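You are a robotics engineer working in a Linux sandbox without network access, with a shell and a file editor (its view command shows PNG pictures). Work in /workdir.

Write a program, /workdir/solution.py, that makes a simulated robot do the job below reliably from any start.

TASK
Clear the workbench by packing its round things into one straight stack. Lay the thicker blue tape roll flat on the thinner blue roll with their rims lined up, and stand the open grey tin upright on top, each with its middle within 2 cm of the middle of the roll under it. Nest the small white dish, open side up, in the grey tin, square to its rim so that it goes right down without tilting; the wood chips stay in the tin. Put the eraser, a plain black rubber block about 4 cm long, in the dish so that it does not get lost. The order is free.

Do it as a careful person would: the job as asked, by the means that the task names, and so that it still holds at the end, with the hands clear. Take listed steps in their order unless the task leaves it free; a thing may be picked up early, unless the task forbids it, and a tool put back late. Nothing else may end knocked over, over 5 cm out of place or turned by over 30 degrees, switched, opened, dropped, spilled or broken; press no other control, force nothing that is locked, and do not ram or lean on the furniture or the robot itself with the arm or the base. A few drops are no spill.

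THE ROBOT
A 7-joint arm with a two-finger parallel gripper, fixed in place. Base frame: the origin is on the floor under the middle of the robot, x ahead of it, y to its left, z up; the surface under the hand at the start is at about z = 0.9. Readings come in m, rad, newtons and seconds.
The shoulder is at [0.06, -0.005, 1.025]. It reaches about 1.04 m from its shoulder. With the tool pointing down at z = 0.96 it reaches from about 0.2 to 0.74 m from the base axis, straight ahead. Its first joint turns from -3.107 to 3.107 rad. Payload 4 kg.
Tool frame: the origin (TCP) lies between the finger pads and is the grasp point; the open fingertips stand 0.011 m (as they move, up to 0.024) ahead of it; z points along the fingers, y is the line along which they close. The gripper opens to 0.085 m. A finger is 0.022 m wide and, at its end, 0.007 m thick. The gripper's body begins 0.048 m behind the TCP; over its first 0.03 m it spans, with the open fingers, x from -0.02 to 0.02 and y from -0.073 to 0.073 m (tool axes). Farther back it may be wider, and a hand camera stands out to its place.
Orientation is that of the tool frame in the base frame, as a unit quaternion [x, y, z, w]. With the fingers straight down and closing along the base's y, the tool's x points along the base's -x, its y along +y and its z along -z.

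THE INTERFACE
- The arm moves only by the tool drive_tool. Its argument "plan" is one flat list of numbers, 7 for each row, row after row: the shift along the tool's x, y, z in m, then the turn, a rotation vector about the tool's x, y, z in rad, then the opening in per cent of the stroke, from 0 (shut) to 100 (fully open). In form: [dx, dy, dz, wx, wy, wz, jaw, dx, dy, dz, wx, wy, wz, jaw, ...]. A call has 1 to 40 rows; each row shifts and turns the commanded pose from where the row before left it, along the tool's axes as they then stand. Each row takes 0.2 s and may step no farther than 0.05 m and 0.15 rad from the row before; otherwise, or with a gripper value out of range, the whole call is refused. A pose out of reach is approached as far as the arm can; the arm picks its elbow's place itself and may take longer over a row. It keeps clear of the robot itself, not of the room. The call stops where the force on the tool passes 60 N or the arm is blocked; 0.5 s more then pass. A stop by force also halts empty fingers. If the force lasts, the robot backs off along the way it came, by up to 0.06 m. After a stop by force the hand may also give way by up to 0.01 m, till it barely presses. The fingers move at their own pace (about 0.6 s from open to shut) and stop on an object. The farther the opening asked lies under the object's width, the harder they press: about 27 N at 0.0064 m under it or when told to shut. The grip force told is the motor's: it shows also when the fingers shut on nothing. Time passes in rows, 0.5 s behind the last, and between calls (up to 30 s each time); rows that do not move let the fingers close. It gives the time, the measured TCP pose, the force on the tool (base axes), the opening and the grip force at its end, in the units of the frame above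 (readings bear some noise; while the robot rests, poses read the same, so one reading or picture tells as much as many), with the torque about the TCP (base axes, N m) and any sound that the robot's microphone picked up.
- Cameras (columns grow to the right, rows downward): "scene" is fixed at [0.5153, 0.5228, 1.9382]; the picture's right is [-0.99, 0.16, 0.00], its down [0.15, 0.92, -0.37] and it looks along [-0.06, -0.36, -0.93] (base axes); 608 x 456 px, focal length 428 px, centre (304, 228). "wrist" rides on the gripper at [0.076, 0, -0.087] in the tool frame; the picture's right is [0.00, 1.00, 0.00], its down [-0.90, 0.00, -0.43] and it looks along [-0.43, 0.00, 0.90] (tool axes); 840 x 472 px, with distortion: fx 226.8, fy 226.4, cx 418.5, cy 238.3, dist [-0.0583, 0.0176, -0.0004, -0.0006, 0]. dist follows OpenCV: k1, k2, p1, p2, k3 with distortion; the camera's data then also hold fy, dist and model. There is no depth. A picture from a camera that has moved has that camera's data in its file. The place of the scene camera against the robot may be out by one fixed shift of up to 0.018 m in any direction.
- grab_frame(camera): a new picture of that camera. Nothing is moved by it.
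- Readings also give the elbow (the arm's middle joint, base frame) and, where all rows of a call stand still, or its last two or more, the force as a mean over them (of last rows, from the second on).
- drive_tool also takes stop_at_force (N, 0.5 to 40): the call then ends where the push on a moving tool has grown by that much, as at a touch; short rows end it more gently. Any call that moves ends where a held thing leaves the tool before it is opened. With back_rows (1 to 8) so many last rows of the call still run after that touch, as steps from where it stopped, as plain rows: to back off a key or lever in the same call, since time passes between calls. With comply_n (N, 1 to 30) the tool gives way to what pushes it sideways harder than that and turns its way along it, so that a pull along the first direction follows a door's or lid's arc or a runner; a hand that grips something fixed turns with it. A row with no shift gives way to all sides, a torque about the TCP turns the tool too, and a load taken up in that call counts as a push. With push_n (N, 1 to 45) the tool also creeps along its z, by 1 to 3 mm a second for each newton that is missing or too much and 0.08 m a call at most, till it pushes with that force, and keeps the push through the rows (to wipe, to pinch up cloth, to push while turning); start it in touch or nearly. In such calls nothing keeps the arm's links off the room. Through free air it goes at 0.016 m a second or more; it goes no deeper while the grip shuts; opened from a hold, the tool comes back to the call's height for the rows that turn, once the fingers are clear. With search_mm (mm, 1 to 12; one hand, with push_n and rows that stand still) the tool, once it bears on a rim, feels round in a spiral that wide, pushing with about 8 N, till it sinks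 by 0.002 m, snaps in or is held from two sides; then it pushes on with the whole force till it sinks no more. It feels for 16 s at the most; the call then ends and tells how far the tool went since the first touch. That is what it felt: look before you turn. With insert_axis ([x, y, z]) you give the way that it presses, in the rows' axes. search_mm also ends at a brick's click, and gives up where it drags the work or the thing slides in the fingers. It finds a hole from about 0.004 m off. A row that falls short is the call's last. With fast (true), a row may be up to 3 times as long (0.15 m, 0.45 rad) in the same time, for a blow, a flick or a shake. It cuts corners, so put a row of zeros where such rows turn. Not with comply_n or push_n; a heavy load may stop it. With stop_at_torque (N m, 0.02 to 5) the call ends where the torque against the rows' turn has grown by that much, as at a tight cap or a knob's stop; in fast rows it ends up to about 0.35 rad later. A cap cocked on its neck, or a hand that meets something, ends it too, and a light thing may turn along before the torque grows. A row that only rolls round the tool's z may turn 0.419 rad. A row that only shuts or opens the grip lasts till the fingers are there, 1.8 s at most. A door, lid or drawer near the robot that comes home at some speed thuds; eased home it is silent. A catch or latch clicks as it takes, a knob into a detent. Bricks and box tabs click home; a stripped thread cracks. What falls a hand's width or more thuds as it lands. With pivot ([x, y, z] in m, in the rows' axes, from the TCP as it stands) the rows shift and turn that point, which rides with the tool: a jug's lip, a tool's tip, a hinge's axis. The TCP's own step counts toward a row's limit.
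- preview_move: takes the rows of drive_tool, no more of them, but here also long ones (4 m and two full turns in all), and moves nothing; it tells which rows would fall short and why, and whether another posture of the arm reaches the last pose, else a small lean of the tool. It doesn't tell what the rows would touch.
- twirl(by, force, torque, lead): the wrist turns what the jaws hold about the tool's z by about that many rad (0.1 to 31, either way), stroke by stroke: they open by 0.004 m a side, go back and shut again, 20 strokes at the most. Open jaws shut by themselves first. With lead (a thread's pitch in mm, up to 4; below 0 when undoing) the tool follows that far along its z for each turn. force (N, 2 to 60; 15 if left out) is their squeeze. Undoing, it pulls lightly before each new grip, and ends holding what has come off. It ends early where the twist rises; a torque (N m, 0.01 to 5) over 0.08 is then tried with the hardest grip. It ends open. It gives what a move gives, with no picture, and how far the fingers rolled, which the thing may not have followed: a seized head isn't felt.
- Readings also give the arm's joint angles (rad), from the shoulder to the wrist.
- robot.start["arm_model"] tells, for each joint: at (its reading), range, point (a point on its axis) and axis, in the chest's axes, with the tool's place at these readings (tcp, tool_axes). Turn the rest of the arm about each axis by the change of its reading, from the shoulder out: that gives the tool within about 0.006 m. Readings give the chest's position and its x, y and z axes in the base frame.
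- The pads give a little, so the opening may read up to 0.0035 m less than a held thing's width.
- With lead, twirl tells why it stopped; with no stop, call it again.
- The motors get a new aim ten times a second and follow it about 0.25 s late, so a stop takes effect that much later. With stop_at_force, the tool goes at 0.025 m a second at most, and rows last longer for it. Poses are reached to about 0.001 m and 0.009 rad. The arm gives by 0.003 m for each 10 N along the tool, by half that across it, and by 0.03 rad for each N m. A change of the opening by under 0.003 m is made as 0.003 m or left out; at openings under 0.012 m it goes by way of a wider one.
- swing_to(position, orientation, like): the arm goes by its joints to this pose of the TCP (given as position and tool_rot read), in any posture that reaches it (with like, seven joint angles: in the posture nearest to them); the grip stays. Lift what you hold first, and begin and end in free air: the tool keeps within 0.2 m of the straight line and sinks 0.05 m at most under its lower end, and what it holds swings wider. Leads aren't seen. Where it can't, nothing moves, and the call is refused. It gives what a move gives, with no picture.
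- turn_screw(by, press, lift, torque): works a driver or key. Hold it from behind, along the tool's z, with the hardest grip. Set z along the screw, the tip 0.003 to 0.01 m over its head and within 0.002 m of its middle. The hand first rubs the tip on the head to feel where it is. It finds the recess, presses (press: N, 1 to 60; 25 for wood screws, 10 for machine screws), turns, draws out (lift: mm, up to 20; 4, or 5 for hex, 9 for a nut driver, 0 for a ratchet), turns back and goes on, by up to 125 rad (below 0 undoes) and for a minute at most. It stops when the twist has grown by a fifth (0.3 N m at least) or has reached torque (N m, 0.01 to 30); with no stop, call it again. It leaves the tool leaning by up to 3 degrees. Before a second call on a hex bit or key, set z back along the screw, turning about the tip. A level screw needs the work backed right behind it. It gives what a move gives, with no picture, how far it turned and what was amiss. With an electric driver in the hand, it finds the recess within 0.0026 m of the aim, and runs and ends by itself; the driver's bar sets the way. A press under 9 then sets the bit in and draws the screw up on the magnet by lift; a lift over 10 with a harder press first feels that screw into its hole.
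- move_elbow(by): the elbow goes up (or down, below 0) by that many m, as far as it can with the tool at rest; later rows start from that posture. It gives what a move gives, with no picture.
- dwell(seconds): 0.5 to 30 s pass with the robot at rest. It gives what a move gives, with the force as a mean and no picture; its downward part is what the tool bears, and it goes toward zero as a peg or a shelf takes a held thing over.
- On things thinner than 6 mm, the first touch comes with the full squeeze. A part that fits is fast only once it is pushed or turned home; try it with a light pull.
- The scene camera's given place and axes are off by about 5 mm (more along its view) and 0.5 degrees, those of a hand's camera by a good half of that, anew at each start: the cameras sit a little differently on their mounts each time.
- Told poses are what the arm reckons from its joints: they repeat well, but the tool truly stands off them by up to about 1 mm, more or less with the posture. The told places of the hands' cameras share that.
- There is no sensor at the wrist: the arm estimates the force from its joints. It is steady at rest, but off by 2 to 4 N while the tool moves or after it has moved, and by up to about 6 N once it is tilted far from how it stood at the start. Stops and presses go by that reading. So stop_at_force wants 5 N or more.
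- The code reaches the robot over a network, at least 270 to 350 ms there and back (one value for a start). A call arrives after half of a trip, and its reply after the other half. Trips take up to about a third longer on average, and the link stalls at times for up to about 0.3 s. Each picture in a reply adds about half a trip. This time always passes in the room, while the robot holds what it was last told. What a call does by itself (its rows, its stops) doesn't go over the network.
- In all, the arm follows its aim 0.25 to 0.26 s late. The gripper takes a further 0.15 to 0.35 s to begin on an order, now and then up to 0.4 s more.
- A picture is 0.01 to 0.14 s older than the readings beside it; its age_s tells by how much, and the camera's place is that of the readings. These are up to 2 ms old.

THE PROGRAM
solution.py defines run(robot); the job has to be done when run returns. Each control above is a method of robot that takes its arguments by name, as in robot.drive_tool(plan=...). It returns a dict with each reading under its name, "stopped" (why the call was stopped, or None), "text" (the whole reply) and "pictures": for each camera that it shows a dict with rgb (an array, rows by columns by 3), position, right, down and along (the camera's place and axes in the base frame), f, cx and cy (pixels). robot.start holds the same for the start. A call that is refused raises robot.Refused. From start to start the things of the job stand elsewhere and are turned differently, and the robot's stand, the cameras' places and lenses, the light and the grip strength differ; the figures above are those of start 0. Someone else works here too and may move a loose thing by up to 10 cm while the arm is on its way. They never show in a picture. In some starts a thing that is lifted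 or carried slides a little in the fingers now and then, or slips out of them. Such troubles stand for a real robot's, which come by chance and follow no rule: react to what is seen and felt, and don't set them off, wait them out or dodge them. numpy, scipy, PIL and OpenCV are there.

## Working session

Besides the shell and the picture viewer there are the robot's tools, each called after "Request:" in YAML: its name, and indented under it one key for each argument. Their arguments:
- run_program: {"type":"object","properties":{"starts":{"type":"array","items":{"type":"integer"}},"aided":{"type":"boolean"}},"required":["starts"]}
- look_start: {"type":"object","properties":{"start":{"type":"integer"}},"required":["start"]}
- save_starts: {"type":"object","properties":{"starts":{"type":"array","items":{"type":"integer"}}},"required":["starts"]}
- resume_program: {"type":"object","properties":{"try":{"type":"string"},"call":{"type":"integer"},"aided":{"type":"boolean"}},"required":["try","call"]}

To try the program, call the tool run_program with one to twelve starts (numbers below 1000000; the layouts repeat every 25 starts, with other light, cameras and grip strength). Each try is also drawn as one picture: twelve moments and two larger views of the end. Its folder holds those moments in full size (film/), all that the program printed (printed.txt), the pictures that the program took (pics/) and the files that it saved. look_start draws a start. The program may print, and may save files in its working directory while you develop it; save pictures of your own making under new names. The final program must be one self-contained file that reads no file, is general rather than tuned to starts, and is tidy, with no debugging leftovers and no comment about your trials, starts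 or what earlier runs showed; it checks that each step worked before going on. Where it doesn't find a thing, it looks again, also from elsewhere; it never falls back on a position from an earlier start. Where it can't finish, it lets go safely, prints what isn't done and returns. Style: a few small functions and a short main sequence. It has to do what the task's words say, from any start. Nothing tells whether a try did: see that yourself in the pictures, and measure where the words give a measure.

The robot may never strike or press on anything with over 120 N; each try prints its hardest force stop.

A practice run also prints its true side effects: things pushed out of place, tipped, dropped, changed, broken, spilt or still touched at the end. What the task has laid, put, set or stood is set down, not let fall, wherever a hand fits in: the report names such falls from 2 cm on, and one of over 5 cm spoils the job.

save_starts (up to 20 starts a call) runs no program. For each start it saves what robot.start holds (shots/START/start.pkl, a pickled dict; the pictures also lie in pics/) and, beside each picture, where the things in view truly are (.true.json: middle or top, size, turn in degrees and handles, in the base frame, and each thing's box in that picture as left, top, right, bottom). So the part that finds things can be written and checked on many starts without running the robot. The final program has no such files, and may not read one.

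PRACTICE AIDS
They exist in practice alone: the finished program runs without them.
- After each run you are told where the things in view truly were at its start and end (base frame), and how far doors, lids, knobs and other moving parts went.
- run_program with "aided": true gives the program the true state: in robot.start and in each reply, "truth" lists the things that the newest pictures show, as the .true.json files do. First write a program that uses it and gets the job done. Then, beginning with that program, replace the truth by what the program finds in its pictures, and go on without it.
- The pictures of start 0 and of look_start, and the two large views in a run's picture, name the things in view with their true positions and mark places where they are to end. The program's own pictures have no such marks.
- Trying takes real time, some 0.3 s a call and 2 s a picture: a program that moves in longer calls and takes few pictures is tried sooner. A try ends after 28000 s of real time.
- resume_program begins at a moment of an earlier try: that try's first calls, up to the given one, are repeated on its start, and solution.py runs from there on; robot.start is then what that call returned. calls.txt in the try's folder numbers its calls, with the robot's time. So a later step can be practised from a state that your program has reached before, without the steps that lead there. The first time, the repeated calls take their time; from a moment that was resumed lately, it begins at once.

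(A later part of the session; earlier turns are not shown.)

```bash
cd /workdir; ls; wc -l main6.py; cat main6.py
```

```text
aided.py
base_exp.py
brief.sh
dbg6.py
debug.py
debug5.py
det.py
dishrep.py
ds.py
dv.py
ends.py
ev.py
ev10.py
ev11.py
ev12.py
ev13.py
ev2.py
ev3.py
ev4.py
ev5.py
ev6.py
ev7.py
ev8.py
ev9.py
evrep.py
exp.py
exp10.py
exp11.py
exp12.py
exp13.py
exp14.py
exp5.py
exp6.py
exp7.py
exp8.py
exp9.py
lean.npy
lean.pkl
lean_ds.py
lean_e.py
lean_f.py
lean_g.py
lean_v.py
main.py
main5.py
main6.py
main_v1.py
main_v2.py
main_v3.py
main_v4.py
main_v5.py
main_v5a.py
main_v5b.py
mont.py
peek.py
pics
press.py
press2.py
relf.py
runs
seat.py
shim.py
shots
show.sh
solution.py
start0
summ.sh
t1.py
t2.py
t3.py
tab.py
tin.pkl
tin_ds.py
tin_e.py
tin_r.npy
tip.py
tip2.py
v
vis.py
z1.py
z2.py
755 main6.py
"""Stack the tape rolls and the tin, with the dish in the tin and the eraser in the dish."""
from collections import namedtuple
from contextlib import suppress
from itertools import product

import cv2
import numpy as np
from scipy.ndimage import maximum_filter, minimum_filter
from scipy.optimize import least_squares
from scipy.spatial import ConvexHull
from scipy.spatial.transform import Rotation

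UP = np.array([0.0, 0.0, 1.0])
SHOULDER = np.array([0.06, -0.005, 1.025])
CAMERA = np.array([0.076, 0.0, -0.087])  # the wrist camera, in tool axes
HAND_LENGTH = 0.31  # wrist to TCP
ARM_LENGTH = 0.715  # shoulder to wrist, with the elbow still a little bent
OPEN = 0.085
FINGER_WIDTH = 0.022
TABLE = 0.9
TRAVEL = TABLE + 0.14  # TCP height at which hand and load pass over the bench
TOUCH, PRESS, PUSH = 6, 20, 35  # N
MAX_ATTEMPTS, MAX_VAIN_SEARCHES, MAX_PRESSES = 15, 6, 30

# radius: of the circle that shows best from above (on a roll, where tape meets core)
# rests: heights over the table at which the thing's foot is looked for
Thing = namedtuple('Thing', 'name radius height rests')
THIN = Thing('thin roll', 0.0415, 0.025, (0.0,))
THICK = Thing('thick roll', 0.0391, 0.048, (0.0, 0.012, 0.024, 0.036, 0.048, 0.06))
TIN = Thing('tin', 0.039, 0.06, (0.0, THIN.height + THICK.height))
DISH = Thing('dish', 0.0371, 0.037, (0.0,))
ERASER = Thing('eraser', None, 0.012, (0.0, 0.012))
FALLEN = Thing('fallen dish', None, 0.03, (0.0,))  # on its side; the height is that of its middle
ERASER_FACES = (0.04, 0.019), (0.04, 0.012), (0.02, 0.012)
DISH_FOOT, DISH_FLOOR = 0.0257, 0.0235  # radii, outside and inside
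RIGHT_DOWN = 0.007  # how far, at least, the dish's rim is under the tin's when it is down at the chips
ROLLS = THIN, THICK
STEPS = (THICK, THIN), (ERASER, DISH), (DISH, TIN), (TIN, THICK)

# approach, width, release: openings before, during and after the hold
# aside, depth: where the pads meet the thing, from the middle of its top
# bite: how far the fingertips reach past that point
# sink: how far the foot goes below the top of what receives it
# leeway: how much too early it may touch there, for having shifted in the fingers
Grip = namedtuple('Grip', 'approach width release aside depth bite sink leeway')
GRIPS = {
    THICK: Grip(0.045, 0.017, 0.04, 0.0432, 0.012, 0.016, 0.0, 0.018),
    TIN: Grip(OPEN, 0.079, OPEN, 0.0, 0.012, 0.013, 0.0, 0.009),
    DISH: Grip(OPEN, 0.073, OPEN, 0.0, 0.001, 0.014, 0.022, 0.009),
    ERASER: Grip(0.034, 0.019, 0.025, 0.0, 0.006, 0.004, 0.031, 0.015),
}

Sighting = namedtuple('Sighting', 'top yaw view')
Load = namedtuple('Load', 'thing width foot origin')  # foot: in tool axes; origin: the pose of the grip


class Setback(Exception):
    """A step went wrong; the bench has to be looked at anew."""


# ---------------------------------------------------------------- geometry

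def apart(a, b):
    return np.hypot(*(a - b)[:2])


def at_height(point, z):
    return np.array([point[0], point[1], z])


def bearing(point):
    return np.arctan2(point[1] - SHOULDER[1], point[0] - SHOULDER[0])


def polar(angle, distance, z):
    return at_height(SHOULDER + distance * np.array([np.cos(angle), np.sin(angle), 0.0]), z)


def turn(rotation_vector):
    return Rotation.from_rotvec(rotation_vector).as_matrix()


def turn_between(first, second):
    """The rotation vector, in the first axes, that leads to the second."""
    return Rotation.from_matrix(first.T @ second).as_rotvec()


def hand_axes(point, tilt=0.0, roll=0.0):
    """Fingers down and leaning away from the robot; unrolled, the camera is on the far side."""
    return Rotation.from_euler('ZYX', [bearing(point), -tilt, np.pi]).as_matrix() @ turn(roll * UP)


def reachable(position, axes):
    return np.linalg.norm(position - HAND_LENGTH * axes[:, 2] - SHOULDER) < ARM_LENGTH


def least_tilt(works, start=0.0):
    for tilt in np.arange(start, 1.1, 0.02):
        if works(tilt):
            return tilt
    raise Setback('out of reach')


def fingertip(opening):
    """How far the fingertips stand ahead of the TCP."""
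    return np.sqrt(0.0571 ** 2 - (opening / 2 - 0.0055) ** 2) - 0.0325


# ---------------------------------------------------------------- pictures

class View:
    """A picture together with the camera that took it."""

    def __init__(self, picture, shift=(0.0, 0.0, 0.0)):
        self.picture = picture
        self.rgb = cv2.GaussianBlur(np.asarray(picture['rgb'], np.float32), (0, 0), 0.6)
        self.axes = np.array([picture[key] for key in ('right', 'down', 'along')]).T
        self.eye = np.array(picture['position']) + self.axes @ shift
        self.white = np.percentile(self.rgb, 90)

    def colours(self, grid):
        """The colours at a grid of points in the base frame; NaN outside the picture."""
        pic, rays = self.picture, (grid - self.eye) @ self.axes
        x, y = np.moveaxis(rays[..., :2] / np.maximum(rays[..., 2:], 0.01), -1, 0)
        k1, k2, p1, p2 = pic.get('dist', [0] * 4)[:4]
        rr = x * x + y * y
        gain = 1 + k1 * rr + k2 * rr * rr
        u = (x * gain + 2 * p1 * x * y + p2 * (rr + 2 * x * x)) * pic['f'] + pic['cx']
        v = (y * gain + 2 * p2 * x * y + p1 * (rr + 2 * y * y)) * pic.get('fy', pic['f']) + pic['cy']
        return cv2.remap(self.rgb, u.astype(np.float32), v.astype(np.float32), cv2.INTER_LINEAR,
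                         borderValue=(np.nan,) * 3)

    def onto_level(self, points, z):
        """Slide points along their lines of sight to a height."""
        rays = points - self.eye
        return self.eye + rays * (z - self.eye[2]) / rays[..., 2:]


def blueness(rgb):
    return np.nan_to_num((rgb[..., 2] - rgb[..., 0]) / (rgb[..., 2] + rgb[..., 0] + 20))


def flat(offsets):
    """Complex offsets as level vectors."""
    return np.dstack([offsets.real, offsets.imag, 0 * offsets.real])


class Plan:
    """A square of a level plane as a view shows it. Offsets within it are complex numbers."""

    def __init__(self, view, centre, half, cell):
        ticks = np.arange(-half, half + cell / 2, cell)
        self.view, self.centre, self.cell = view, centre, cell
        self.offsets = ticks + 1j * ticks[:, None]
        self.grid = centre + flat(self.offsets)
        rgb = view.colours(self.grid)
        self.light = np.nan_to_num(rgb.mean(2) / view.white)
        self.glow = np.nan_to_num(rgb.max(2) / view.white)  # of the strongest colour
        self.blue = blueness(rgb)
        dy, dx = np.gradient(cv2.GaussianBlur(np.log(rgb + 15), (0, 0), 0.7), axis=(0, 1))
        slope = np.nan_to_num(dx + 1j * dy)
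        slope = 3 * slope - 2 * slope.mean(2, keepdims=True)  # hue counts more than shade
        self.edges = (slope ** 2).sum(2) / ((abs(slope) ** 2).sum(2) + 0.0012)

    def mean(self, image, offsets, weights=1):
        """For each cell, the mean of an image at these offsets from it."""
        rows, cols = np.round(np.array([offsets.imag, offsets.real]) / self.cell).astype(int)
        size, pad = len(image), abs(np.r_[rows, cols]).max()
        image = np.pad(image, pad)
        terms = np.broadcast(rows + pad, cols + pad, np.complex64(weights))
        return sum(w * image[r:r + size, c:c + size] for r, c, w in terms).real / len(offsets)

    def outline(self, offsets, normals):
        """For each cell, how well edges follow this closed outline round it (1 at best)."""
        sides = [self.mean(self.edges, o, n.conj() ** 2)
                 for o, n in zip(np.split(offsets, 4), np.split(normals, 4))]
        return (np.mean(sides, 0) + np.min(sides, 0)) / 2


def ring(count=48):
    return np.exp(2j * np.pi * (np.arange(count) + 0.5) / count)


def round_score(plan, thing):
    """A circle of the thing's size, with blue round it if and only if it is a roll."""
    core, inner, fringe, outer = (plan.mean(plan.blue, size * thing.radius * ring(16))
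                                  for size in (0.45, 0.82, 1.17, 1.5))
    if thing in ROLLS:
        coloured = fringe - inner > 0.2
    else:
        coloured = np.max([inner, fringe, outer], 0) - core < 0.27
    return plan.outline(thing.radius * ring(), ring()) * coloured


def eraser_score(plan, yaw):
    """An evenly black rectangle like a face of the eraser, on the bench, which is lighter than the floor."""
    normals, spin = np.repeat([1, 1j, -1, -1j], 8), np.exp(1j * yaw)
    square = normals * (1 + 1j * np.tile(np.linspace(-0.8, 0.8, 8), 4))
    scores = []
    for length, width in ERASER_FACES if plan.cell < 0.002 else ERASER_FACES[:1]:
        offsets = (square.real * length + 1j * square.imag * width) / 2 * spin
        glow, power = (plan.mean(plan.glow ** n, 0.65 * offsets[::2]) for n in (1, 2))
        pale, mottled = glow / 0.3, np.sqrt(abs(power - glow ** 2)) / (20 * plan.cell)
        scores.append(plan.outline(offsets, normals * spin) / np.maximum(np.maximum(pale ** 2, mottled), 1))
    on_bench = np.minimum(plan.mean(np.minimum(plan.light, 0.5), 0.06 * ring(12)) / 0.4, 1)
    return np.max(scores, 0) * on_bench ** 2


def fallen_score(plan, yaw):
    """The outline of the dish on its side, mouth towards yaw: all of it, or its upturned half."""
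    rims = np.r_[flat(DISH.radius * ring())[0] + DISH.height * UP, flat(DISH_FOOT * ring())[0]]
    lying = Rotation.from_euler('ZY', [yaw, np.arctan2(DISH.height, DISH.radius - DISH_FOOT)])
    scores = []
    for part in (rims, rims[rims[:, 0] < 0]):
        points = plan.centre + lying.apply(part - rims.mean(0))
        points = plan.view.onto_level(points, plan.centre[2]) - plan.centre
        corners = points[ConvexHull(points[:, :2]).vertices] @ [1, 1j, 0]
        way = abs(corners - np.roll(corners, 1)).cumsum()
        offsets = np.interp(np.arange(48) / 48 * way[-1], way, corners, period=way[-1])
        normals = 1j * np.exp(1j * np.angle(np.roll(offsets, 1) - np.roll(offsets, -1)))
        scores.append(plan.outline(offsets, normals) * plan.mean(plan.light > 0.42, 0.6 * offsets[::4]))
    return np.maximum(*scores)


def turned_scores(plan, thing, step):
    """For a thing that is not round: yaws so many degrees apart, and the scores at each."""
    score, span = (eraser_score, 180) if thing is ERASER else (fallen_score, 360)
    yaws = np.radians(range(0, span, step))
    return yaws, np.array([score(plan, yaw) for yaw in yaws])


def spots(views, thing, rests, centre, half, cell, least):
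    """The places in these views that look like the thing's top, best first."""
    found = []
    for view, rest in product(views, rests):
        plan = Plan(view, at_height(centre, TABLE + rest + thing.height), half, cell)
        score = round_score(plan, thing) if thing.radius else turned_scores(plan, thing, 10)[1].max(0)
        peaks = (score == maximum_filter(score, int(0.03 / cell))) & (score > least)
        found += zip(score[peaks], plan.grid[peaks])
    best = []
    for _, spot in sorted(found, key=lambda item: -item[0]):
        ahead = abs(bearing(spot)) < 2.0 and 0.25 < apart(spot, SHOULDER) < 0.95
        if ahead and all(apart(spot, other) > 0.04 for other in best):
            best.append(spot)
    return best


def edge_points(view, thing, top, reach):
    """The strongest edge on each spoke of the thing's circle, within reach of it."""
    grid = top + flat((thing.radius + np.arange(-reach, reach, 0.0002)) * ring(120)[:, None])
    slope = np.nan_to_num(np.gradient(view.colours(grid), axis=1))
    if thing in ROLLS:
        strength = slope[..., 2] - slope[..., 0]
    else:
        shade = slope.mean(2, keepdims=True)
        counted = np.maximum(shade, 0) if thing is TIN else shade  # where it darkens, the dish in the tin ends
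        strength = np.linalg.norm(3 * (slope - shade) + counted, axis=2)
    best = strength.argmax(1)
    clear = (best > 0) & (best < grid.shape[1] - 1) & (strength.max(1) > 0.4)
    return grid[np.arange(len(grid)), best][clear]


def fit_rim(view, thing, top):
    """Fit the thing's circle to a view: its middle, and the share of it that fits."""
    def misfit(shift):
        middle = top + shift
        return np.linalg.norm(view.onto_level(points, middle[2]) - middle, axis=1) - thing.radius

    shift = np.zeros(3)
    for reach in (0.012 if thing in ROLLS else 0.005, 0.004, 0.002, 0.0012):
        points = edge_points(view, thing, top + shift, reach)
        shift = least_squares(lambda x: np.r_[misfit(x), 0.05 * x], shift, loss='cauchy',
                              f_scale=0.0005, x_scale=0.001).x
    return top + shift, np.sum(abs(misfit(shift)) < 0.0007) / 120


def measure_turned(view, thing, spot):
    plan, folds = Plan(view, spot, 0.07, 0.001), 2 if thing is ERASER else 1
    yaws, scores = turned_scores(plan, thing, 3)
    scores *= abs(plan.offsets) < 0.005
    k, row, col = np.nonzero(scores >= 0.9 * scores.max())
    yaw = np.angle(np.exp(1j * folds * yaws[k]).sum()) / folds
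    return Sighting(plan.grid[row, col].mean(0), yaw, view) if scores.max() > 0.55 else None


def measure(view, thing, spot):
    """Confirm a spot in a close view and place it exactly; None if it is something else."""
    if not thing.radius:
        return measure_turned(view, thing, spot)
    top, share = fit_rim(view, thing, spot)
    if thing in ROLLS:  # at a height where it cannot lie, it is the other roll
        sighting = Sighting(top, 0.0, view)
        fits = -0.006 < top[2] - TABLE - thing.height < max(thing.rests) + 0.006
    else:
        sighting = Sighting(view.onto_level(top, spot[2]), 0.0, view)
        fits = abs(top[2] - spot[2]) < 0.018 and (spot[2] > TABLE + 0.1 or not ringed_in_blue(sighting))
    return sighting if share > 0.55 and fits and not (thing is DISH and shows_chips(sighting)) else None


def ringed_in_blue(sighting):
    spokes = sighting.top + flat(np.arange(0.02, 0.08, 0.002) * ring(24)[:, None])
    bluest = blueness(sighting.view.colours(spokes)).max(1)
    return np.mean(bluest > np.median(inside(sighting)[1]) + 0.25) > 0.6


def inside(sighting):
    """Lightness and blueness of what lies within the rim of the dish or the tin."""
    plan = Plan(sighting.view, sighting.top, 0.03, 0.001)
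    disc = abs(plan.offsets) < 0.03
    return plan.light[disc], plan.blue[disc]


def shows_chips(sighting):
    light, blue = inside(sighting)
    return np.mean((blue < np.median(blue) - 0.1) & (light > 0.45 * np.median(light))) > 0.06
< truncated lines 399-500 >
... reach demands and the load allows."""
        sideways = hand_axes(position)[:, 1]
        tilt = least_tilt(lambda t: reachable(position, turn(t * sideways) @ axes))
        if self.keeps_level() and tilt > 0.05:
            raise Setback(f'cannot carry the {self.load.thing.name} that far')
        return position, turn(tilt * sideways) @ axes

    def travel(self, position, axes):
        """Go above a pose, over the top of everything on the bench."""
        if self.position[2] < self.clearance - 0.003:
            self.move(*self.within_reach(at_height(self.position, self.clearance), self.axes), step=0.02)
        self.move(*self.within_reach(at_height(position, max(position[2], self.clearance)), axes))

    def withdraw(self):
        home = polar(bearing(self.position), 0.45, TABLE + 0.3)
        self.travel(home, hand_axes(home))

    def settle(self, position, axes, beyond, force=TOUCH):
        """Come down on a pose until something touches, and tell how high above it that was."""
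        self.travel(position + 0.03 * UP, axes)
        touched = self.move(position + 0.02 * UP, axes, step=0.004, stop_at_force=TOUCH)
        touched = touched or self.move(position - beyond * UP, step=0.003, stop_at_force=force)
        return self.position[2] - position[2] if touched else -np.inf

    def push_down_to(self, z):
        """Bear down with shut fingers and no force sideways; rise again, and tell the height reached."""
        way = -UP - 0.18 * turn(bearing(self.position) * UP)[:, 0]  # under load the arm springs outwards
        for _ in range(10):
            aside = self.axes.T @ at_height(0.0003 * self.force, 0.0)
            push = {'push_n': PUSH, 'insert_axis': (self.axes.T @ way / np.linalg.norm(way)).tolist()}
            self.drive(aside.tolist() + [0.0] * 32, push)
            if self.position[2] < z:
                break
        reached = self.position[2]
        self.drive(self.rows(self.position - 0.04 * way, self.axes, 0.02), {})
        self.travel(self.position, self.axes)
        return reached

    def facing(self, point):
        """The present axes, swung round the robot towards a point."""
        return turn((bearing(point) - bearing(self.position)) * UP) @ self.axes

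    def picture(self, camera):
        return self.robot.grab_frame(camera=camera)['pictures'][camera]

    def look_at(self, point, height=0.08, tilt=0.0, roll=0.0):
        """Picture a point from above, along the fingers, so that they hide none of it."""
        def pose(axes):
            beside = point - axes @ CAMERA
            z = max(self.clearance, point[2] + height)
            return beside + axes[:, 2] * (z - beside[2]) / axes[2, 2], axes

        if self.keeps_level():
            axes = self.facing(point)
        else:
            tilt = least_tilt(lambda t: reachable(*pose(hand_axes(point, t, roll))), tilt)
            axes = hand_axes(point, tilt, roll)
        self.travel(*pose(axes))
        return View(self.picture('wrist'), self.camera_shift)


# ---------------------------------------------------------------- finding things

class Bench:
    """What has been seen where."""

    def __init__(self, arm):
        self.arm, self.seen, self.doubted, self.vain_searches = arm, {}, set(), 0
        self.dish_sunk, self.presses = 0.0, 0
        self.overview = View(arm.picture('scene'))  # shows what the arm hides later

    def taken(self, spot, thing):
        """Whether another round thing stands there."""
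        others = (seen.top for other, seen in self.seen.items() if other.radius and other is not thing)
        return any(apart(spot, top) < 0.04 for top in others)

    def likely(self, thing, centre, half, *views):
        """The best few spots in wide views; those where something else stands come last."""
        found = spots(views, thing, thing.rests, centre, half, 0.0025, 0.35)[:3 * len(views)]
        return sorted(found, key=lambda spot: self.taken(spot, thing))

    def guesses(self, thing):
        """Where the thing was, then what a higher look, the scene camera and a sweep suggest."""
        if thing in self.seen:
            last = self.seen[thing].top
            yield last
            yield from self.likely(thing, last, 0.25, self.arm.look_at(last, 0.2))
        scene = View(self.arm.picture('scene'))
        yield from self.likely(thing, SHOULDER + [0.4, 0, 0], 0.9, scene, self.overview)
        for angle in (0.0, 0.7, 1.4, -0.7, -1.4):
            middle = polar(angle, 0.65, TABLE)
            yield from self.likely(thing, middle, 0.4, self.arm.look_at(middle, 0.27, 0.3))

    def rests(self, thing, place):
        """Where the rolls are, tin and dish cannot be on the bench, though circles show down there."""
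        on_rolls = thing in (TIN, DISH) and apart(place, self.seen[THICK].top) < 0.04
        return thing.rests[1:] if on_rolls else thing.rests

    def inspect(self, thing, guess):
        for _ in range(3):
            view = self.arm.look_at(guess)
            found = spots([view], thing, self.rests(thing, guess), guess, 0.15, 0.0015, 0.45)
            if not found:
                return None
            if np.linalg.norm(found[0] - guess) < 0.02:
                return measure(view, thing, found[0])
            guess = found[0]
        return None

    def find(self, thing):
        """Look for a thing now; the hand ends above it."""
        for guess in self.guesses(thing):
            sighting = self.inspect(thing, guess)
            if sighting and (thing.radius or not self.taken(sighting.top, thing)):
                self.seen[thing] = sighting
                self.doubted.discard(thing)
                if thing is TIN:
                    self.arm.tin_lifted = sighting.top[2] > TABLE + 0.1
                return sighting
        self.vain_searches += 1
        raise Setback(f'cannot find the {thing.name}')

    def recall(self, thing):
        return self.seen[thing] if thing in self.seen and thing not in self.doubted else self.find(thing)


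def calibrate(arm, bench):
    """Shift the wrist camera so that views of the thick roll from all sides agree."""
    guess = bench.find(THICK).top
    views = [arm.look_at(guess, tilt=tilt, roll=roll)
             for tilt, roll in ((0, -1.4), (0, 0), (0, 1.4), (0.6, 0))]
    tops = np.concatenate([fit_rim(view, THICK, guess)[0] for view in views])
    system = np.vstack([np.c_[np.eye(3), -view.axes] for view in views])
    solution = np.linalg.lstsq(system, tops, rcond=None)[0]
    bench.doubted |= set(ROLLS)
    if abs(system @ solution - tops).max() > 0.002 or abs(solution[3:]).max() > 0.011:
        bench.seen[THIN] = bench.seen.pop(THICK)  # it may be the other roll, so try the others first
        raise Setback('the views of the thick roll do not agree')
    arm.camera_shift = solution[3:]


# ---------------------------------------------------------------- handling things

def roll_across(sighting):
    """The least roll of the hand with which the fingers close across a thing's axis."""
    return (bearing(sighting.top) - sighting.yaw + np.pi / 2) % np.pi - np.pi / 2


def grip_pose(thing, sighting, tilt):
    grip = GRIPS[thing]
    axes = hand_axes(sighting.top, tilt, roll_across(sighting) if thing is ERASER else 0.0)
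    offset = [0.0, grip.aside, grip.bite - fingertip(grip.width)]
    return sighting.top - grip.depth * UP + axes @ offset, axes


def pick(arm, thing, sighting, destination):
    """Take a thing, with the hand leaning just enough to bring it level to its destination."""
    def works(tilt):
        if thing is ERASER:  # it need not stay level
            position, axes = grip_pose(thing, sighting, tilt)
            return reachable(position + 0.03 * UP, axes)
        poses = [grip_pose(thing, end, tilt) for end in (sighting, destination)]
        return all(reachable(at_height(position, arm.clearance + 0.015), axes) for position, axes in poses)

    grip = GRIPS[thing]
    position, axes = grip_pose(thing, sighting, least_tilt(works))
    arm.opening = grip.approach
    doubt = 0.012 if thing is ERASER else 0.0  # its height is felt, with the fingertips beside it
    if arm.settle(position, axes, doubt) > doubt + 0.004:
        raise Setback(f'a finger came down on the {thing.name}')
    foot = axes.T @ (sighting.top - thing.height * UP - position)
    if thing is ERASER:
        position, foot = arm.position + 0.002 * UP, (fingertip(grip.width) + 0.001) * UP
        arm.move(position)
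    arm.set_fingers(max(grip.width - 0.013, 0.0))
    if abs(arm.width - grip.width) > (0.01 if thing is ERASER else 0.005):  # it may lie on its edge
        arm.set_fingers(grip.approach)
        raise Setback(f'the fingers missed the {thing.name}')
    arm.load = Load(thing, arm.width, foot, (position, axes))
    arm.tin_lifted |= thing is TIN
    arm.move(position + 0.025 * UP, step=0.01)


def let_go(arm):
    thing = arm.load.thing
    if thing is ERASER:  # the dish is narrowest at its floor, where opening fingers would wedge
        arm.move(arm.position + 0.004 * UP)
    arm.load = None
    arm.set_fingers(GRIPS[thing].release)
    arm.move(*arm.within_reach(arm.position + 0.035 * UP, arm.axes), step=0.01)


def put_back(arm):
    arm.settle(*arm.load.origin, 0.012)
    let_go(arm)


def lower_onto(arm, point):
    """Lower the load's foot onto a point, and tell whether it came to bear where it should."""
    thing, axes = arm.load.thing, arm.facing(point)
    if thing is ERASER:
        axes = arm.within_reach(point + 0.04 * UP, hand_axes(point))[1]
    if thing is TIN:  # it is barely wider than the roll's hole: a little aside, its edge cannot drop in
        point = point + 0.006 * axes[:, 1]
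    position = point - GRIPS[thing].sink * UP - axes @ arm.load.foot
    tries = (arm.settle(position, axes, 0.012) for _ in range(2))  # a touch can be imagined
    return any(-np.inf < height < GRIPS[thing].leeway for height in tries)


def tip_pose(point, ahead):
    """The shut fingers, leaning, with their tips on a point that is so far ahead of their low edge."""
    def pose(tilt):
        axes = hand_axes(point, tilt)
        return point + axes @ [FINGER_WIDTH / 2 - ahead, 0.0, -fingertip(0.0)], axes

    def works(tilt):
        position, axes = pose(tilt)
        return reachable(at_height(position, TRAVEL - 0.025), axes)

    return pose(least_tilt(works, 0.1))


def press_rim(arm, tin, side):
    """Press one side of the dish's rim, and tell whether it went down flush with the tin's."""
    arm.opening = 0.0
    height = arm.settle(*tip_pose(tin.top + flat(0.036 * side)[0, 0], 0.006), 0.012, PRESS)
    arm.opening = OPEN
    return abs(height) < 0.002


def push_dish(arm, tin, offset, depth):
    """Push on the eraser in the dish until the dish has sunk to a depth; tell how far it has."""
    arm.opening = 0.0
    flush, axes = tip_pose(tin.top + flat(offset)[0, 0] - 0.023 * UP, 0.0)
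    if not -0.012 < arm.settle(flush, axes, 0.025) < 0.016:
        raise Setback('the fingers missed the dish')
    reached = arm.push_down_to(flush[2] - depth)
    arm.opening = OPEN
    return flush[2] - reached


def seat_dish(arm, bench):
    """The dish is a tight fit. Rock it until no side stands up any more, then push it down in stages."""
    pressed = None
    while bench.dish_sunk < RIGHT_DOWN and bench.presses < MAX_PRESSES:
        bench.presses += 1
        tin = bench.find(TIN)
        lean = dish_lean(tin, bench.dish_sunk)
        side = np.exp(1j * np.angle(lean))
        flush = pressed and abs(lean - max((lean / pressed).real, 0) * pressed) < 0.001
        if flush or bench.dish_sunk > 0.002:
            depth = min(bench.dish_sunk + 0.004, RIGHT_DOWN + 0.0005)
            bench.dish_sunk = max(push_dish(arm, tin, side * min(4 * abs(lean), 0.009), depth), 0.0)
            pressed = None
        else:
            pressed = side if press_rim(arm, tin, side) else None


def upright_dish(arm, bench):
    """Find the dish. If it lies on its side, push its upper rim until it tips onto its foot."""
    with suppress(Setback):
        return bench.recall(DISH)
    if DISH in bench.seen:
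        bench.seen[FALLEN] = bench.seen.pop(DISH)
    fallen = bench.seen[DISH] = bench.find(FALLEN)
    bench.doubted.add(DISH)
    rim, mouth = at_height(fallen.top, TABLE + 0.06 + fingertip(0.0)), turn(fallen.yaw * UP)[:, 0]
    axes = hand_axes(rim, 0.0, roll_across(fallen))
    arm.opening = 0.0
    if arm.settle(*arm.within_reach(rim + 0.04 * mouth, axes), 0.0) < 0.002:
        arm.move(*arm.within_reach(rim - 0.012 * mouth, axes), step=0.004, stop_at_force=TOUCH)
    arm.opening = OPEN
    return bench.find(DISH)


def transfer(arm, bench, thing, onto):
    if thing is TIN:
        seat_dish(arm, bench)
    destination = bench.recall(onto)
    source = bench.find(thing)
    bench.doubted |= {thing, onto} - {THIN}
    pick(arm, thing, source, destination)
    destination = bench.find(onto)
    if not lower_onto(arm, destination.top):
        raise Setback(f'the {thing.name} did not come to rest on the {onto.name}')
    let_go(arm)
    bench.seen[thing] = source._replace(top=destination.top + (thing.height - GRIPS[thing].sink) * UP)
    bench.doubted |= {onto} - set(ROLLS)


def steps_left(arm, bench, slack):
    """What remains to be done, as the bench looks now; the rolls may be out of line by slack."""
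    if arm.tin_lifted and bench.recall(TIN).top[2] > TABLE + 0.1:  # it hides the rolls
        bench.doubted -= set(ROLLS)
    thin, thick = bench.recall(THIN).top, bench.recall(THICK).top
    if apart(thick, thin) > slack or abs(thick[2] - thin[2] - THICK.height) > 0.007:
        return STEPS
    tin = bench.recall(TIN)
    if shows_chips(tin):
        return STEPS[2:] if shows_eraser(upright_dish(arm, bench)) else STEPS[1:]
    if not shows_eraser(tin):
        return (ERASER, TIN), (TIN, THICK)
    return STEPS[3:] if apart(tin.top, thick) > 0.014 else ()


def recover(arm):
    """Set down what is still held and get clear of the bench."""
    with suppress(Setback):
        if arm.load:
            put_back(arm)
    with suppress(Setback):
        if arm.load:
            let_go(arm)
        arm.withdraw()
        arm.unfold()


def run(robot):
    arm = Arm(robot)
    bench = Bench(arm)
    arm.unfold()
    for attempt in range(MAX_ATTEMPTS):
        steps = STEPS
        try:
            if not arm.camera_shift.any():
                calibrate(arm, bench)
            steps = steps_left(arm, bench, 0.004 + 0.001 * attempt)
            if not steps:
                break
            transfer(arm, bench, *steps[0])
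        except Setback as trouble:
            print('Setback:', trouble)
            recover(arm)
            if bench.vain_searches >= MAX_VAIN_SEARCHES:
                break
    with suppress(Setback):
        arm.withdraw()
    undone = ', '.join(f'{thing.name} to {onto.name}' for thing, onto in steps)
    print(f'Not done or not confirmed: {undone}.' if steps else 'Done.')
```

```bash
cd /workdir; sed -n 288,405p main6.py
```

```text
    if not thing.radius:
        return measure_turned(view, thing, spot)
    top, share = fit_rim(view, thing, spot)
    if thing in ROLLS:  # at a height where it cannot lie, it is the other roll
        sighting = Sighting(top, 0.0, view)
        fits = -0.006 < top[2] - TABLE - thing.height < max(thing.rests) + 0.006
    else:
        sighting = Sighting(view.onto_level(top, spot[2]), 0.0, view)
        fits = abs(top[2] - spot[2]) < 0.018 and (spot[2] > TABLE + 0.1 or not ringed_in_blue(sighting))
    return sighting if share > 0.55 and fits and not (thing is DISH and shows_chips(sighting)) else None


def ringed_in_blue(sighting):
    spokes = sighting.top + flat(np.arange(0.02, 0.08, 0.002) * ring(24)[:, None])
    bluest = blueness(sighting.view.colours(spokes)).max(1)
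    return np.mean(bluest > np.median(inside(sighting)[1]) + 0.25) > 0.6


def inside(sighting):
    """Lightness and blueness of what lies within the rim of the dish or the tin."""
    plan = Plan(sighting.view, sighting.top, 0.03, 0.001)
    disc = abs(plan.offsets) < 0.03
    return plan.light[disc], plan.blue[disc]


def shows_chips(sighting):
    light, blue = inside(sighting)
    return np.mean((blue < np.median(blue) - 0.1) & (light > 0.45 * np.median(light))) > 0.06


def shows_eraser(sighting):
    light, _ = inside(sighting)
    return np.mean(light < 0.45 * np.median(light)) > 0.04


def dish_lean(tin, sunk):
    """How far the dish's floor is off the tin's middle; it is off towards the side that stands high."""
    plan = Plan(tin.view, tin.top - (0.033 + sunk) * UP, DISH_FLOOR + 0.012, 0.0004)
    dy, dx = np.gradient(np.log(plan.light + 0.05))
    off_eraser = minimum_filter(plan.light, 13) > 0.45 * np.median(plan.light)
    slope = (dx + 1j * dy) * off_eraser
    score = plan.mean(slope / (abs(slope) + 0.01), DISH_FLOOR * ring(96), -ring(96).conj())
    score *= abs(plan.offsets) < 0.009
    return plan.offsets[score >= score.max() - 0.03].mean()


# ---------------------------------------------------------------- the arm

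class Arm:
    """Moves the tool in base coordinates and keeps track of what it holds."""

    def __init__(self, robot):
        self.robot, self.opening, self.load = robot, OPEN, None
        self.camera_shift, self.tin_lifted = np.zeros(3), False
        self.take_pose(robot.start)

    def take_pose(self, reply):
        self.position = np.array(reply['position'])
        self.axes = Rotation.from_quat(reply['tool_rot']).as_matrix()
        self.width, self.force = reply['gripper_width'], np.array(reply['contact_force'])

    @property
    def clearance(self):
        """The TCP height that is safe now: out of the hand, a lifted tin may be on the stack."""
        holds_tin = self.load is not None and self.load.thing is TIN
        return TRAVEL + TIN.height if self.tin_lifted and not holds_tin else TRAVEL

    def keeps_level(self):
        return self.load is not None and self.load.thing is not ERASER

    def unfold(self):
        """Swing into the plain elbow-up posture, in which no joint is near its end."""
        for aside, distance in ((0.0, 0.35), (0.0, 0.45), (0.5, 0.35), (-0.5, 0.35)):
            position = polar(bearing(self.position) + aside, distance, TABLE + 0.35)
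            with suppress(self.robot.Refused):
                self.take_pose(self.robot.swing_to(
                    position=position.tolist(),
                    orientation=Rotation.from_matrix(hand_axes(position)).as_quat().tolist(),
                    like=[bearing(position), 0.0, 0.0, 1.5, 0.0, 1.6, 0.0]))
                return

    def rows(self, position, axes, step):
        """A plan that goes round the robot's axis, so it neither cuts in nor winds the wrist."""
        ends = np.array([[bearing(p), apart(p, SHOULDER), p[2]] for p in (self.position, position)])
        swing, outward, rise = ends[1] - ends[0]
        twist = turn_between(turn(swing * UP) @ self.axes, axes)
        length = np.linalg.norm([swing * ends[:, 1].max(), outward, rise])
        count = int(min(40, 1 + max(length / step, (abs(swing) + np.linalg.norm(twist)) / 0.14)))
        plan, here, facing = [], self.position, self.axes
        for part in np.arange(1, count + 1) / count:
            there = polar(*(ends[0] + part * (ends[1] - ends[0])))
            turned = turn(part * swing * UP) @ self.axes @ turn(part * twist)
            plan += [*facing.T @ (there - here), *turn_between(facing, turned), 100 * (self.opening / OPEN)]
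            here, facing = there, turned
        return [float(value) for value in plan]

    def drive(self, plan, guard):
        """Run a plan, check that the load is still there, and tell what stopped it, if anything."""
        try:
            reply = self.robot.drive_tool(plan=plan, **guard)
        except self.robot.Refused as refusal:
            raise Setback(str(refusal)) from refusal
        self.take_pose(reply)
        if self.load and abs(self.width - self.load.width) > 0.005:
            lost, self.load = self.load.thing, None
            raise Setback(f'the {lost.name} slipped out of the fingers')
        return reply['stopped']

    def move(self, position, axes=None, step=0.04, **guard):
        """Go to a pose; with a guard, tell whether a touch ended the move."""
        axes = self.axes if axes is None else axes
        for _ in range(2):
            stopped = self.drive(self.rows(position, axes, step), guard)
            miss = np.linalg.norm(self.position - position)
            if guard and (stopped or miss > 0.007):
                return True
            if stopped:
                raise Setback(stopped)
```

```bash
cd /workdir; cat seat.py; echo ----; cat dbg6.py; echo ----; cat debug.py; echo ----; cat ends.py; echo ---; cat tin_e.py; echo ---; cat tin_ds.py; echo; echo ---; cat exp8.py; echo ---; cat peek.py
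```

```text
import sys,re
for d in sys.argv[1:]:
    try: L=open(d+'/log.txt').read().split('\n')
    except: continue
    out=[]
    for l in L:
        if 'LEAN' in l:
            m=re.search(r'LEAN (\S+),(\S+) sunk \S+ true \[(.*?)\] t(\d+) yaw (\S+)',l); z=m.group(3).split()[2].strip('.')
            out.append('z%s/t%s/y%s/l%.1f'%(z,m.group(4),m.group(5),abs(complex(float(m.group(1)),float(m.group(2))))))
        if 'RIM' in l: out.append('R' if 'True' in l else 'r')
        if 'PUSH' in l: out.append('P'+l.split('PUSH')[1].split()[0]+'('+l.split()[-1]+')')
        if 'SAY' in l and 'Done' not in l: out.append('<'+l.split('SAY')[1].strip()[:50]+'>')
        if 'RESULT' in l: out.append('\n     = '+re.sub(r'\s+',' ',l.split('RESULT')[1])+' T'+l.split()[0])
    print(d[5:].replace('_start',':'),' '.join(out))
----
_dl=dish_lean
def dish_lean(tin,sunk):
    r=_dl(tin,sunk); d,t=_T['dish'],_T['tin']; rel=_mm(np.subtract(d['centre'],t['centre']))
    _log('LEAN %.1f,%.1f sunk %.1f true %s t%d yaw %.0f tinerr %s'%(r.real*1000,r.imag*1000,sunk*1000,rel,d['tilt'],(d['yaw']-t['yaw']+180/14)%(360/14)-180/14,_mm(tin.top-_top(TIN))[:2])); return r
_pr=press_rim
def press_rim(a,t,s):
    r=_pr(a,t,s); _log('RIM',r); return r
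_pd=push_dish
def push_dish(a,t,o,d):
    n=_S['n']; r=_pd(a,t,o,d); _log('PUSH %.1f of %.1f calls %d'%(r*1000,d*1000,_S['n']-n)); return r
----


# ======================= practice logging only =======================
import json as _json, time as _time
np.set_printoptions(precision=4,suppress=True,linewidth=200)
_N={'thick roll':'blue masking tape roll','thin roll':'masking tape','tin':'scrap tin','dish':'white oil dish','eraser':'black eraser'}
_T={}; _S={'arm':None,'n':0,'t':0}
def _log(*a):
    with open('log.txt','a') as f: print('%5.1f'%_S['t'],*a,file=f)
def _mm(v): return (np.asarray(v)*1000).round(1)
def _top(th): return np.array(_T[th.name]['centre'])+UP*th.height/2 if th.name in _T else np.zeros(3)
def _note(r):
    a=_S['arm']; _S['t']=r.get('time_s',_S['t'])
    for t in r.get('truth',[]):
        for k,n in _N.items():
            if t['name']==n:
                held=a.load.thing.name if a and a.load else None
                if k in _T and k!=held and (held,k) not in (('dish','eraser'),('tin','eraser'),('tin','dish')) and np.linalg.norm(np.subtract(t['centre'],_T[k]['centre']))>0.006:
                    _log('MOVED',k,_T[k]['centre'],t['centre'],'tilt',t['tilt'],'tcp before %.3f after %.3f'%(np.linalg.norm(_T[k]['centre']-a.position),np.linalg.norm(np.subtract(_T[k]['centre'],r.get('position',a.position)))))
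                _T[k]=t
class _Robot:
    def __init__(s,r): s.r=r; s.start=r.start; s.Refused=r.Refused; _note(r.start)
    def drive_tool(s,**k):
        r=s.r.drive_tool(**k); _S['n']+=1; _note(r)
        _log('  mv',_S['n'],'G' if 'stop_at_force' in k else ' ',np.array(r['position']),'F',r['contact_force'],'w',r['gripper_width'],'g',r['grasp_force'],'held',_S['arm'].load and _S['arm'].load.thing.name.split()[0],'j',np.round(r['joint angles'],1),(r['stopped'] or '')[:60],[(q,r[q]) for q in r if q not in s.start and q[:6] not in('joints','mean f','stoppe')] or '')
        return r
    def swing_to(s,**k):
        r=s.r.swing_to(**k); _S['n']+=1; _note(r); _log('swing',np.round(r['joint angles'],1),r['stopped']); return r
    def grab_frame(s,**k):
        r=s.r.grab_frame(**k); _S['n']+=1; _note(r); a=_S['arm']
        with open('pics.jsonl','a') as f: f.write(_json.dumps(dict(n=_S['n'],cam=k['camera'],p=a.position.tolist(),R=a.axes.tolist(),w=a.width,shift=a.camera_shift.tolist(),want=_S.get('want'),held=a.load and a.load.thing.name,truth=_T))+'\n')
        return r
def _state(*names):
    return ' | '.join('%s %s t%s'%(k,_T[k]['centre'],_T[k]['tilt']) for k in names if k in _T)
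_init=Arm.__init__
def _i(s,r): _init(s,r); _S['arm']=s
Arm.__init__=_i
_find=Bench.find
def _f(s,th):
    _S['want']=th.name; n=_S['n']; r=_find(s,th)
    ex=''
    if th is ERASER and 'eraser' in _T: ex='yaw err %.1f'%((np.degrees(r.yaw)-_T['eraser']['yaw']+90)%180-90)
    if th in(TIN,DISH):
        l,b=inside(r); ex='chips %.2f dark %.2f'%(np.mean((b<np.median(b)-0.1)&(l>0.45*np.median(l))),np.mean(l<0.45*np.median(l)))
    _log('FOUND',th.name,r.top,'err',_mm(r.top-_top(th)),ex,'calls',_S['n']-n); return r
Bench.find=_f
_fit=fit_rim
def fit_rim(view,th,top):
    r=_fit(view,th,top)
    _log('   fit',th.name,'moved',_mm(r[0]-top),'err',_mm(r[0]-_top(th)),'share %.2f'%r[1])
    return r
_cal=calibrate
def calibrate(a,b): _cal(a,b); _log('CALIB',_mm(a.camera_shift))
_pick=pick
def pick(a,th,s,d):
    _log('PICK',th.name); _pick(a,th,s,d); _log('PICKED tool tilt %.0f'%np.degrees(np.arccos(min(1,-a.axes[2,2]))),'w',a.width,_state(th.name))
_st=Arm.settle
def _s(a,*p,**k):
    r=_st(a,*p,**k); _log('SETTLE %.1f'%(r*1000),a.load.thing.name if a.load else '-',*(['PRESS',_state('dish','tin')] if 'force' in k else [])); return r
Arm.settle=_s
_lg=let_go
def let_go(a):
    k=a.load.thing.name; _log('INHAND slide',_mm(np.array(_T[k]['centre'])-UP*a.load.thing.height/2-a.position-a.axes@a.load.foot),_state(k)); _lg(a); _log('LOOSE',_state(k))
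_print=print
def print(*a,**k):
    _print(*a,**k)
    if 'file' not in k: _log('SAY',*a)
_run=run
def run(robot):
    t=_time.process_time()
    try: _run(_Robot(robot))
    finally:
        _log('END cpu %.0f'%(_time.process_time()-t),_state(*_N))
        if len(_T)==5:
            c={k:np.array(v['centre']) for k,v in _T.items()}
            _log('RESULT',*['%s %s t%s'%(a,_mm(c[a]-c[b]),_T[a]['tilt']) for a,b in (('thick roll','thin roll'),('tin','thick roll'),('dish','tin'),('eraser','dish'))])
_top0=_top
def _top(th): return np.array(_T['dish']['centre']) if th is FALLEN and 'dish' in _T else _top0(th)
----
import sys,glob,json,numpy as np,cv2,main as m
from PIL import Image
tiles=[]
for d in sys.argv[1:]:
    f=sorted(glob.glob(d+'/pics/*wrist.png'),key=lambda f:int(f.split('/')[-1].split('_')[0]))[-1]
    j=json.load(open(f[:-4]+'.json')); j['rgb']=np.array(Image.open(f).convert('RGB')); v=m.View(j)
    z=v.axes@[0,-0.43,0.9]; c=v.eye+z*(1.033-v.eye[2])/z[2]
    t=np.nan_to_num(v.colours(m.Plan(v,c,0.06,0.0006).grid)).astype(np.uint8)[:200,:200].copy()
    cv2.putText(t,d.split('start')[1],(3,14),0,0.5,(255,0,0),1); tiles.append(t)
while len(tiles)%6: tiles.append(tiles[0]*0)
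Image.fromarray(np.vstack([np.hstack(tiles[i:i+6]) for i in range(0,len(tiles),6)])).save('v/ends.png')
---
import pickle,json,sys,numpy as np,importlib
from PIL import Image
from multiprocessing import Pool
M=importlib.import_module(sys.argv[1])
np.set_printoptions(precision=2,suppress=True,linewidth=170)
D=pickle.load(open('tin.pkl','rb'))
def view(l):
    p=json.load(open(l['file'][:-4]+'.json')); p['rgb']=np.array(Image.open(l['file']).convert('RGB'))
    return M.View(p,np.array(l['shift']))
def one(l):
    v=view(l); c=np.array(l['truth']['tin']['centre'])+0.03*M.UP
    rests=M.TIN.rests[1:] if 'stack' in l['kind'] else M.TIN.rests
    f=M.spots([v],M.TIN,rests,c+[0.004,-0.003,0],0.05,0.0015,0.45)
    if not f: return [np.nan]*5
    top,share=M.fit_rim(v,M.TIN,f[0]); s=M.measure(v,M.TIN,f[0])
    return [s is not None,np.hypot(*(v.onto_level(top,f[0][2])-c)[:2])*1000,(top-f[0])[2]*1000,share,abs(f[0][2]-c[2])>0.02]
if __name__=='__main__':
    R=np.array(Pool(4).map(one,D),float); K=np.array([l['kind'] for l in D]); np.save('tin_r.npy',R)
    for k in np.unique(K):
        r=R[K==k]; n=np.isnan(r[:,0]).sum(); r=r[~np.isnan(r[:,0])]
        print('%-12s n %d nospot %d fail %d wronglevel %d'%(k,len(r)+n,n,(r[:,0]==0).sum(),r[:,4].sum()),'xy',np.percentile(r[:,1],[50,95,100]),'dz',np.percentile(r[:,2],[0,5,50,95,100]),'share',np.percentile(r[:,3],[0,5,50]))
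---
import glob,os,pickle,json,numpy as np
import main6 as M
from lean_ds import run_pics
from PIL import Image
def pics(d):
    L=run_pics(d)
    if L: return L
    fs=[f for f in glob.glob(d+'/pics/*.png') if not os.path.basename(f).startswith('000_')]
    fs.sort(key=lambda f:int(os.path.basename(f).split('_')[0]))
    L=[json.loads(l) for l in open(d+'/pics.jsonl')]
    fs=fs[-len(L):]
    if len(fs)<len(L) or any(l['cam'] not in f for f,l in zip(fs,L)): return []
    for f,l in zip(fs,L): l['file']=f
    return L
out=[]
for d in sorted(glob.glob('runs/*')):
    n=int(d[5:8])
    if n<20 or not os.path.exists(d+'/pics.jsonl'): continue
    for l in pics(d):
        T=l['truth']
        if l['cam']!='wrist' or 'tin' not in T or 'dish' not in T or l.get('want')!='tin' or l['held']=='tin' or T['tin']['tilt']>2: continue
        if not any(l['shift']) and n<62: continue
        c,t=np.array(T['dish']['centre']),np.array(T['tin']['centre'])
        R,p=np.array(l['R']),np.array(l['p']); eye=p+R@M.CAMERA
        ray=t+[0,0,.03]-eye
        if np.degrees(np.arccos(ray@R[:,2]/np.linalg.norm(ray)))>25 or np.linalg.norm(ray)>0.27: continue
        if not l['held'] and np.degrees(np.arccos(ray@R[:,2]/np.linalg.norm(ray)))>8: continue
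        l['obl']=np.degrees(np.arccos(-ray[2]/np.linalg.norm(ray)))
        l['kind']=('empty' if np.linalg.norm(c-t)>0.025 else 'sunk' if c[2]-t[2]<0.0085 else 'flush')+('-stack' if t[2]>0.97 else '')+('-held' if l['held'] else '')
        out.append(l)
pickle.dump(out,open('tin.pkl','wb'))
import collections; print(collections.Counter(l['kind'] for l in out))

---

_tr=transfer; _staged=[]
def transfer(arm,bench,thing,onto):
    if thing is TIN and not _staged:
        _staged.append(1)
        dest=bench.recall(onto); src=bench.find(TIN); bench.doubted|={TIN,THICK}
        pick(arm,TIN,src,dest)
        mid=at_height(arm.position*0.75+dest.top*0.25,TRAVEL)
        arm.travel(mid,arm.facing(mid))
        _log('SAY before drop',_state('dish','tin','eraser'))
        arm.load=None; arm.set_fingers(OPEN); arm.dropped=TIN
        arm.picture('wrist')
        _log('SAY after drop',_state('dish','tin','eraser'))
        raise Setback('staged drop')
    _tr(arm,bench,thing,onto)
---
def run(robot):
    r = robot.grab_frame(camera='wrist')
    for t in r['truth']:
        if t['name'] in ('scrap tin', 'white oil dish'):
            print(t)
```

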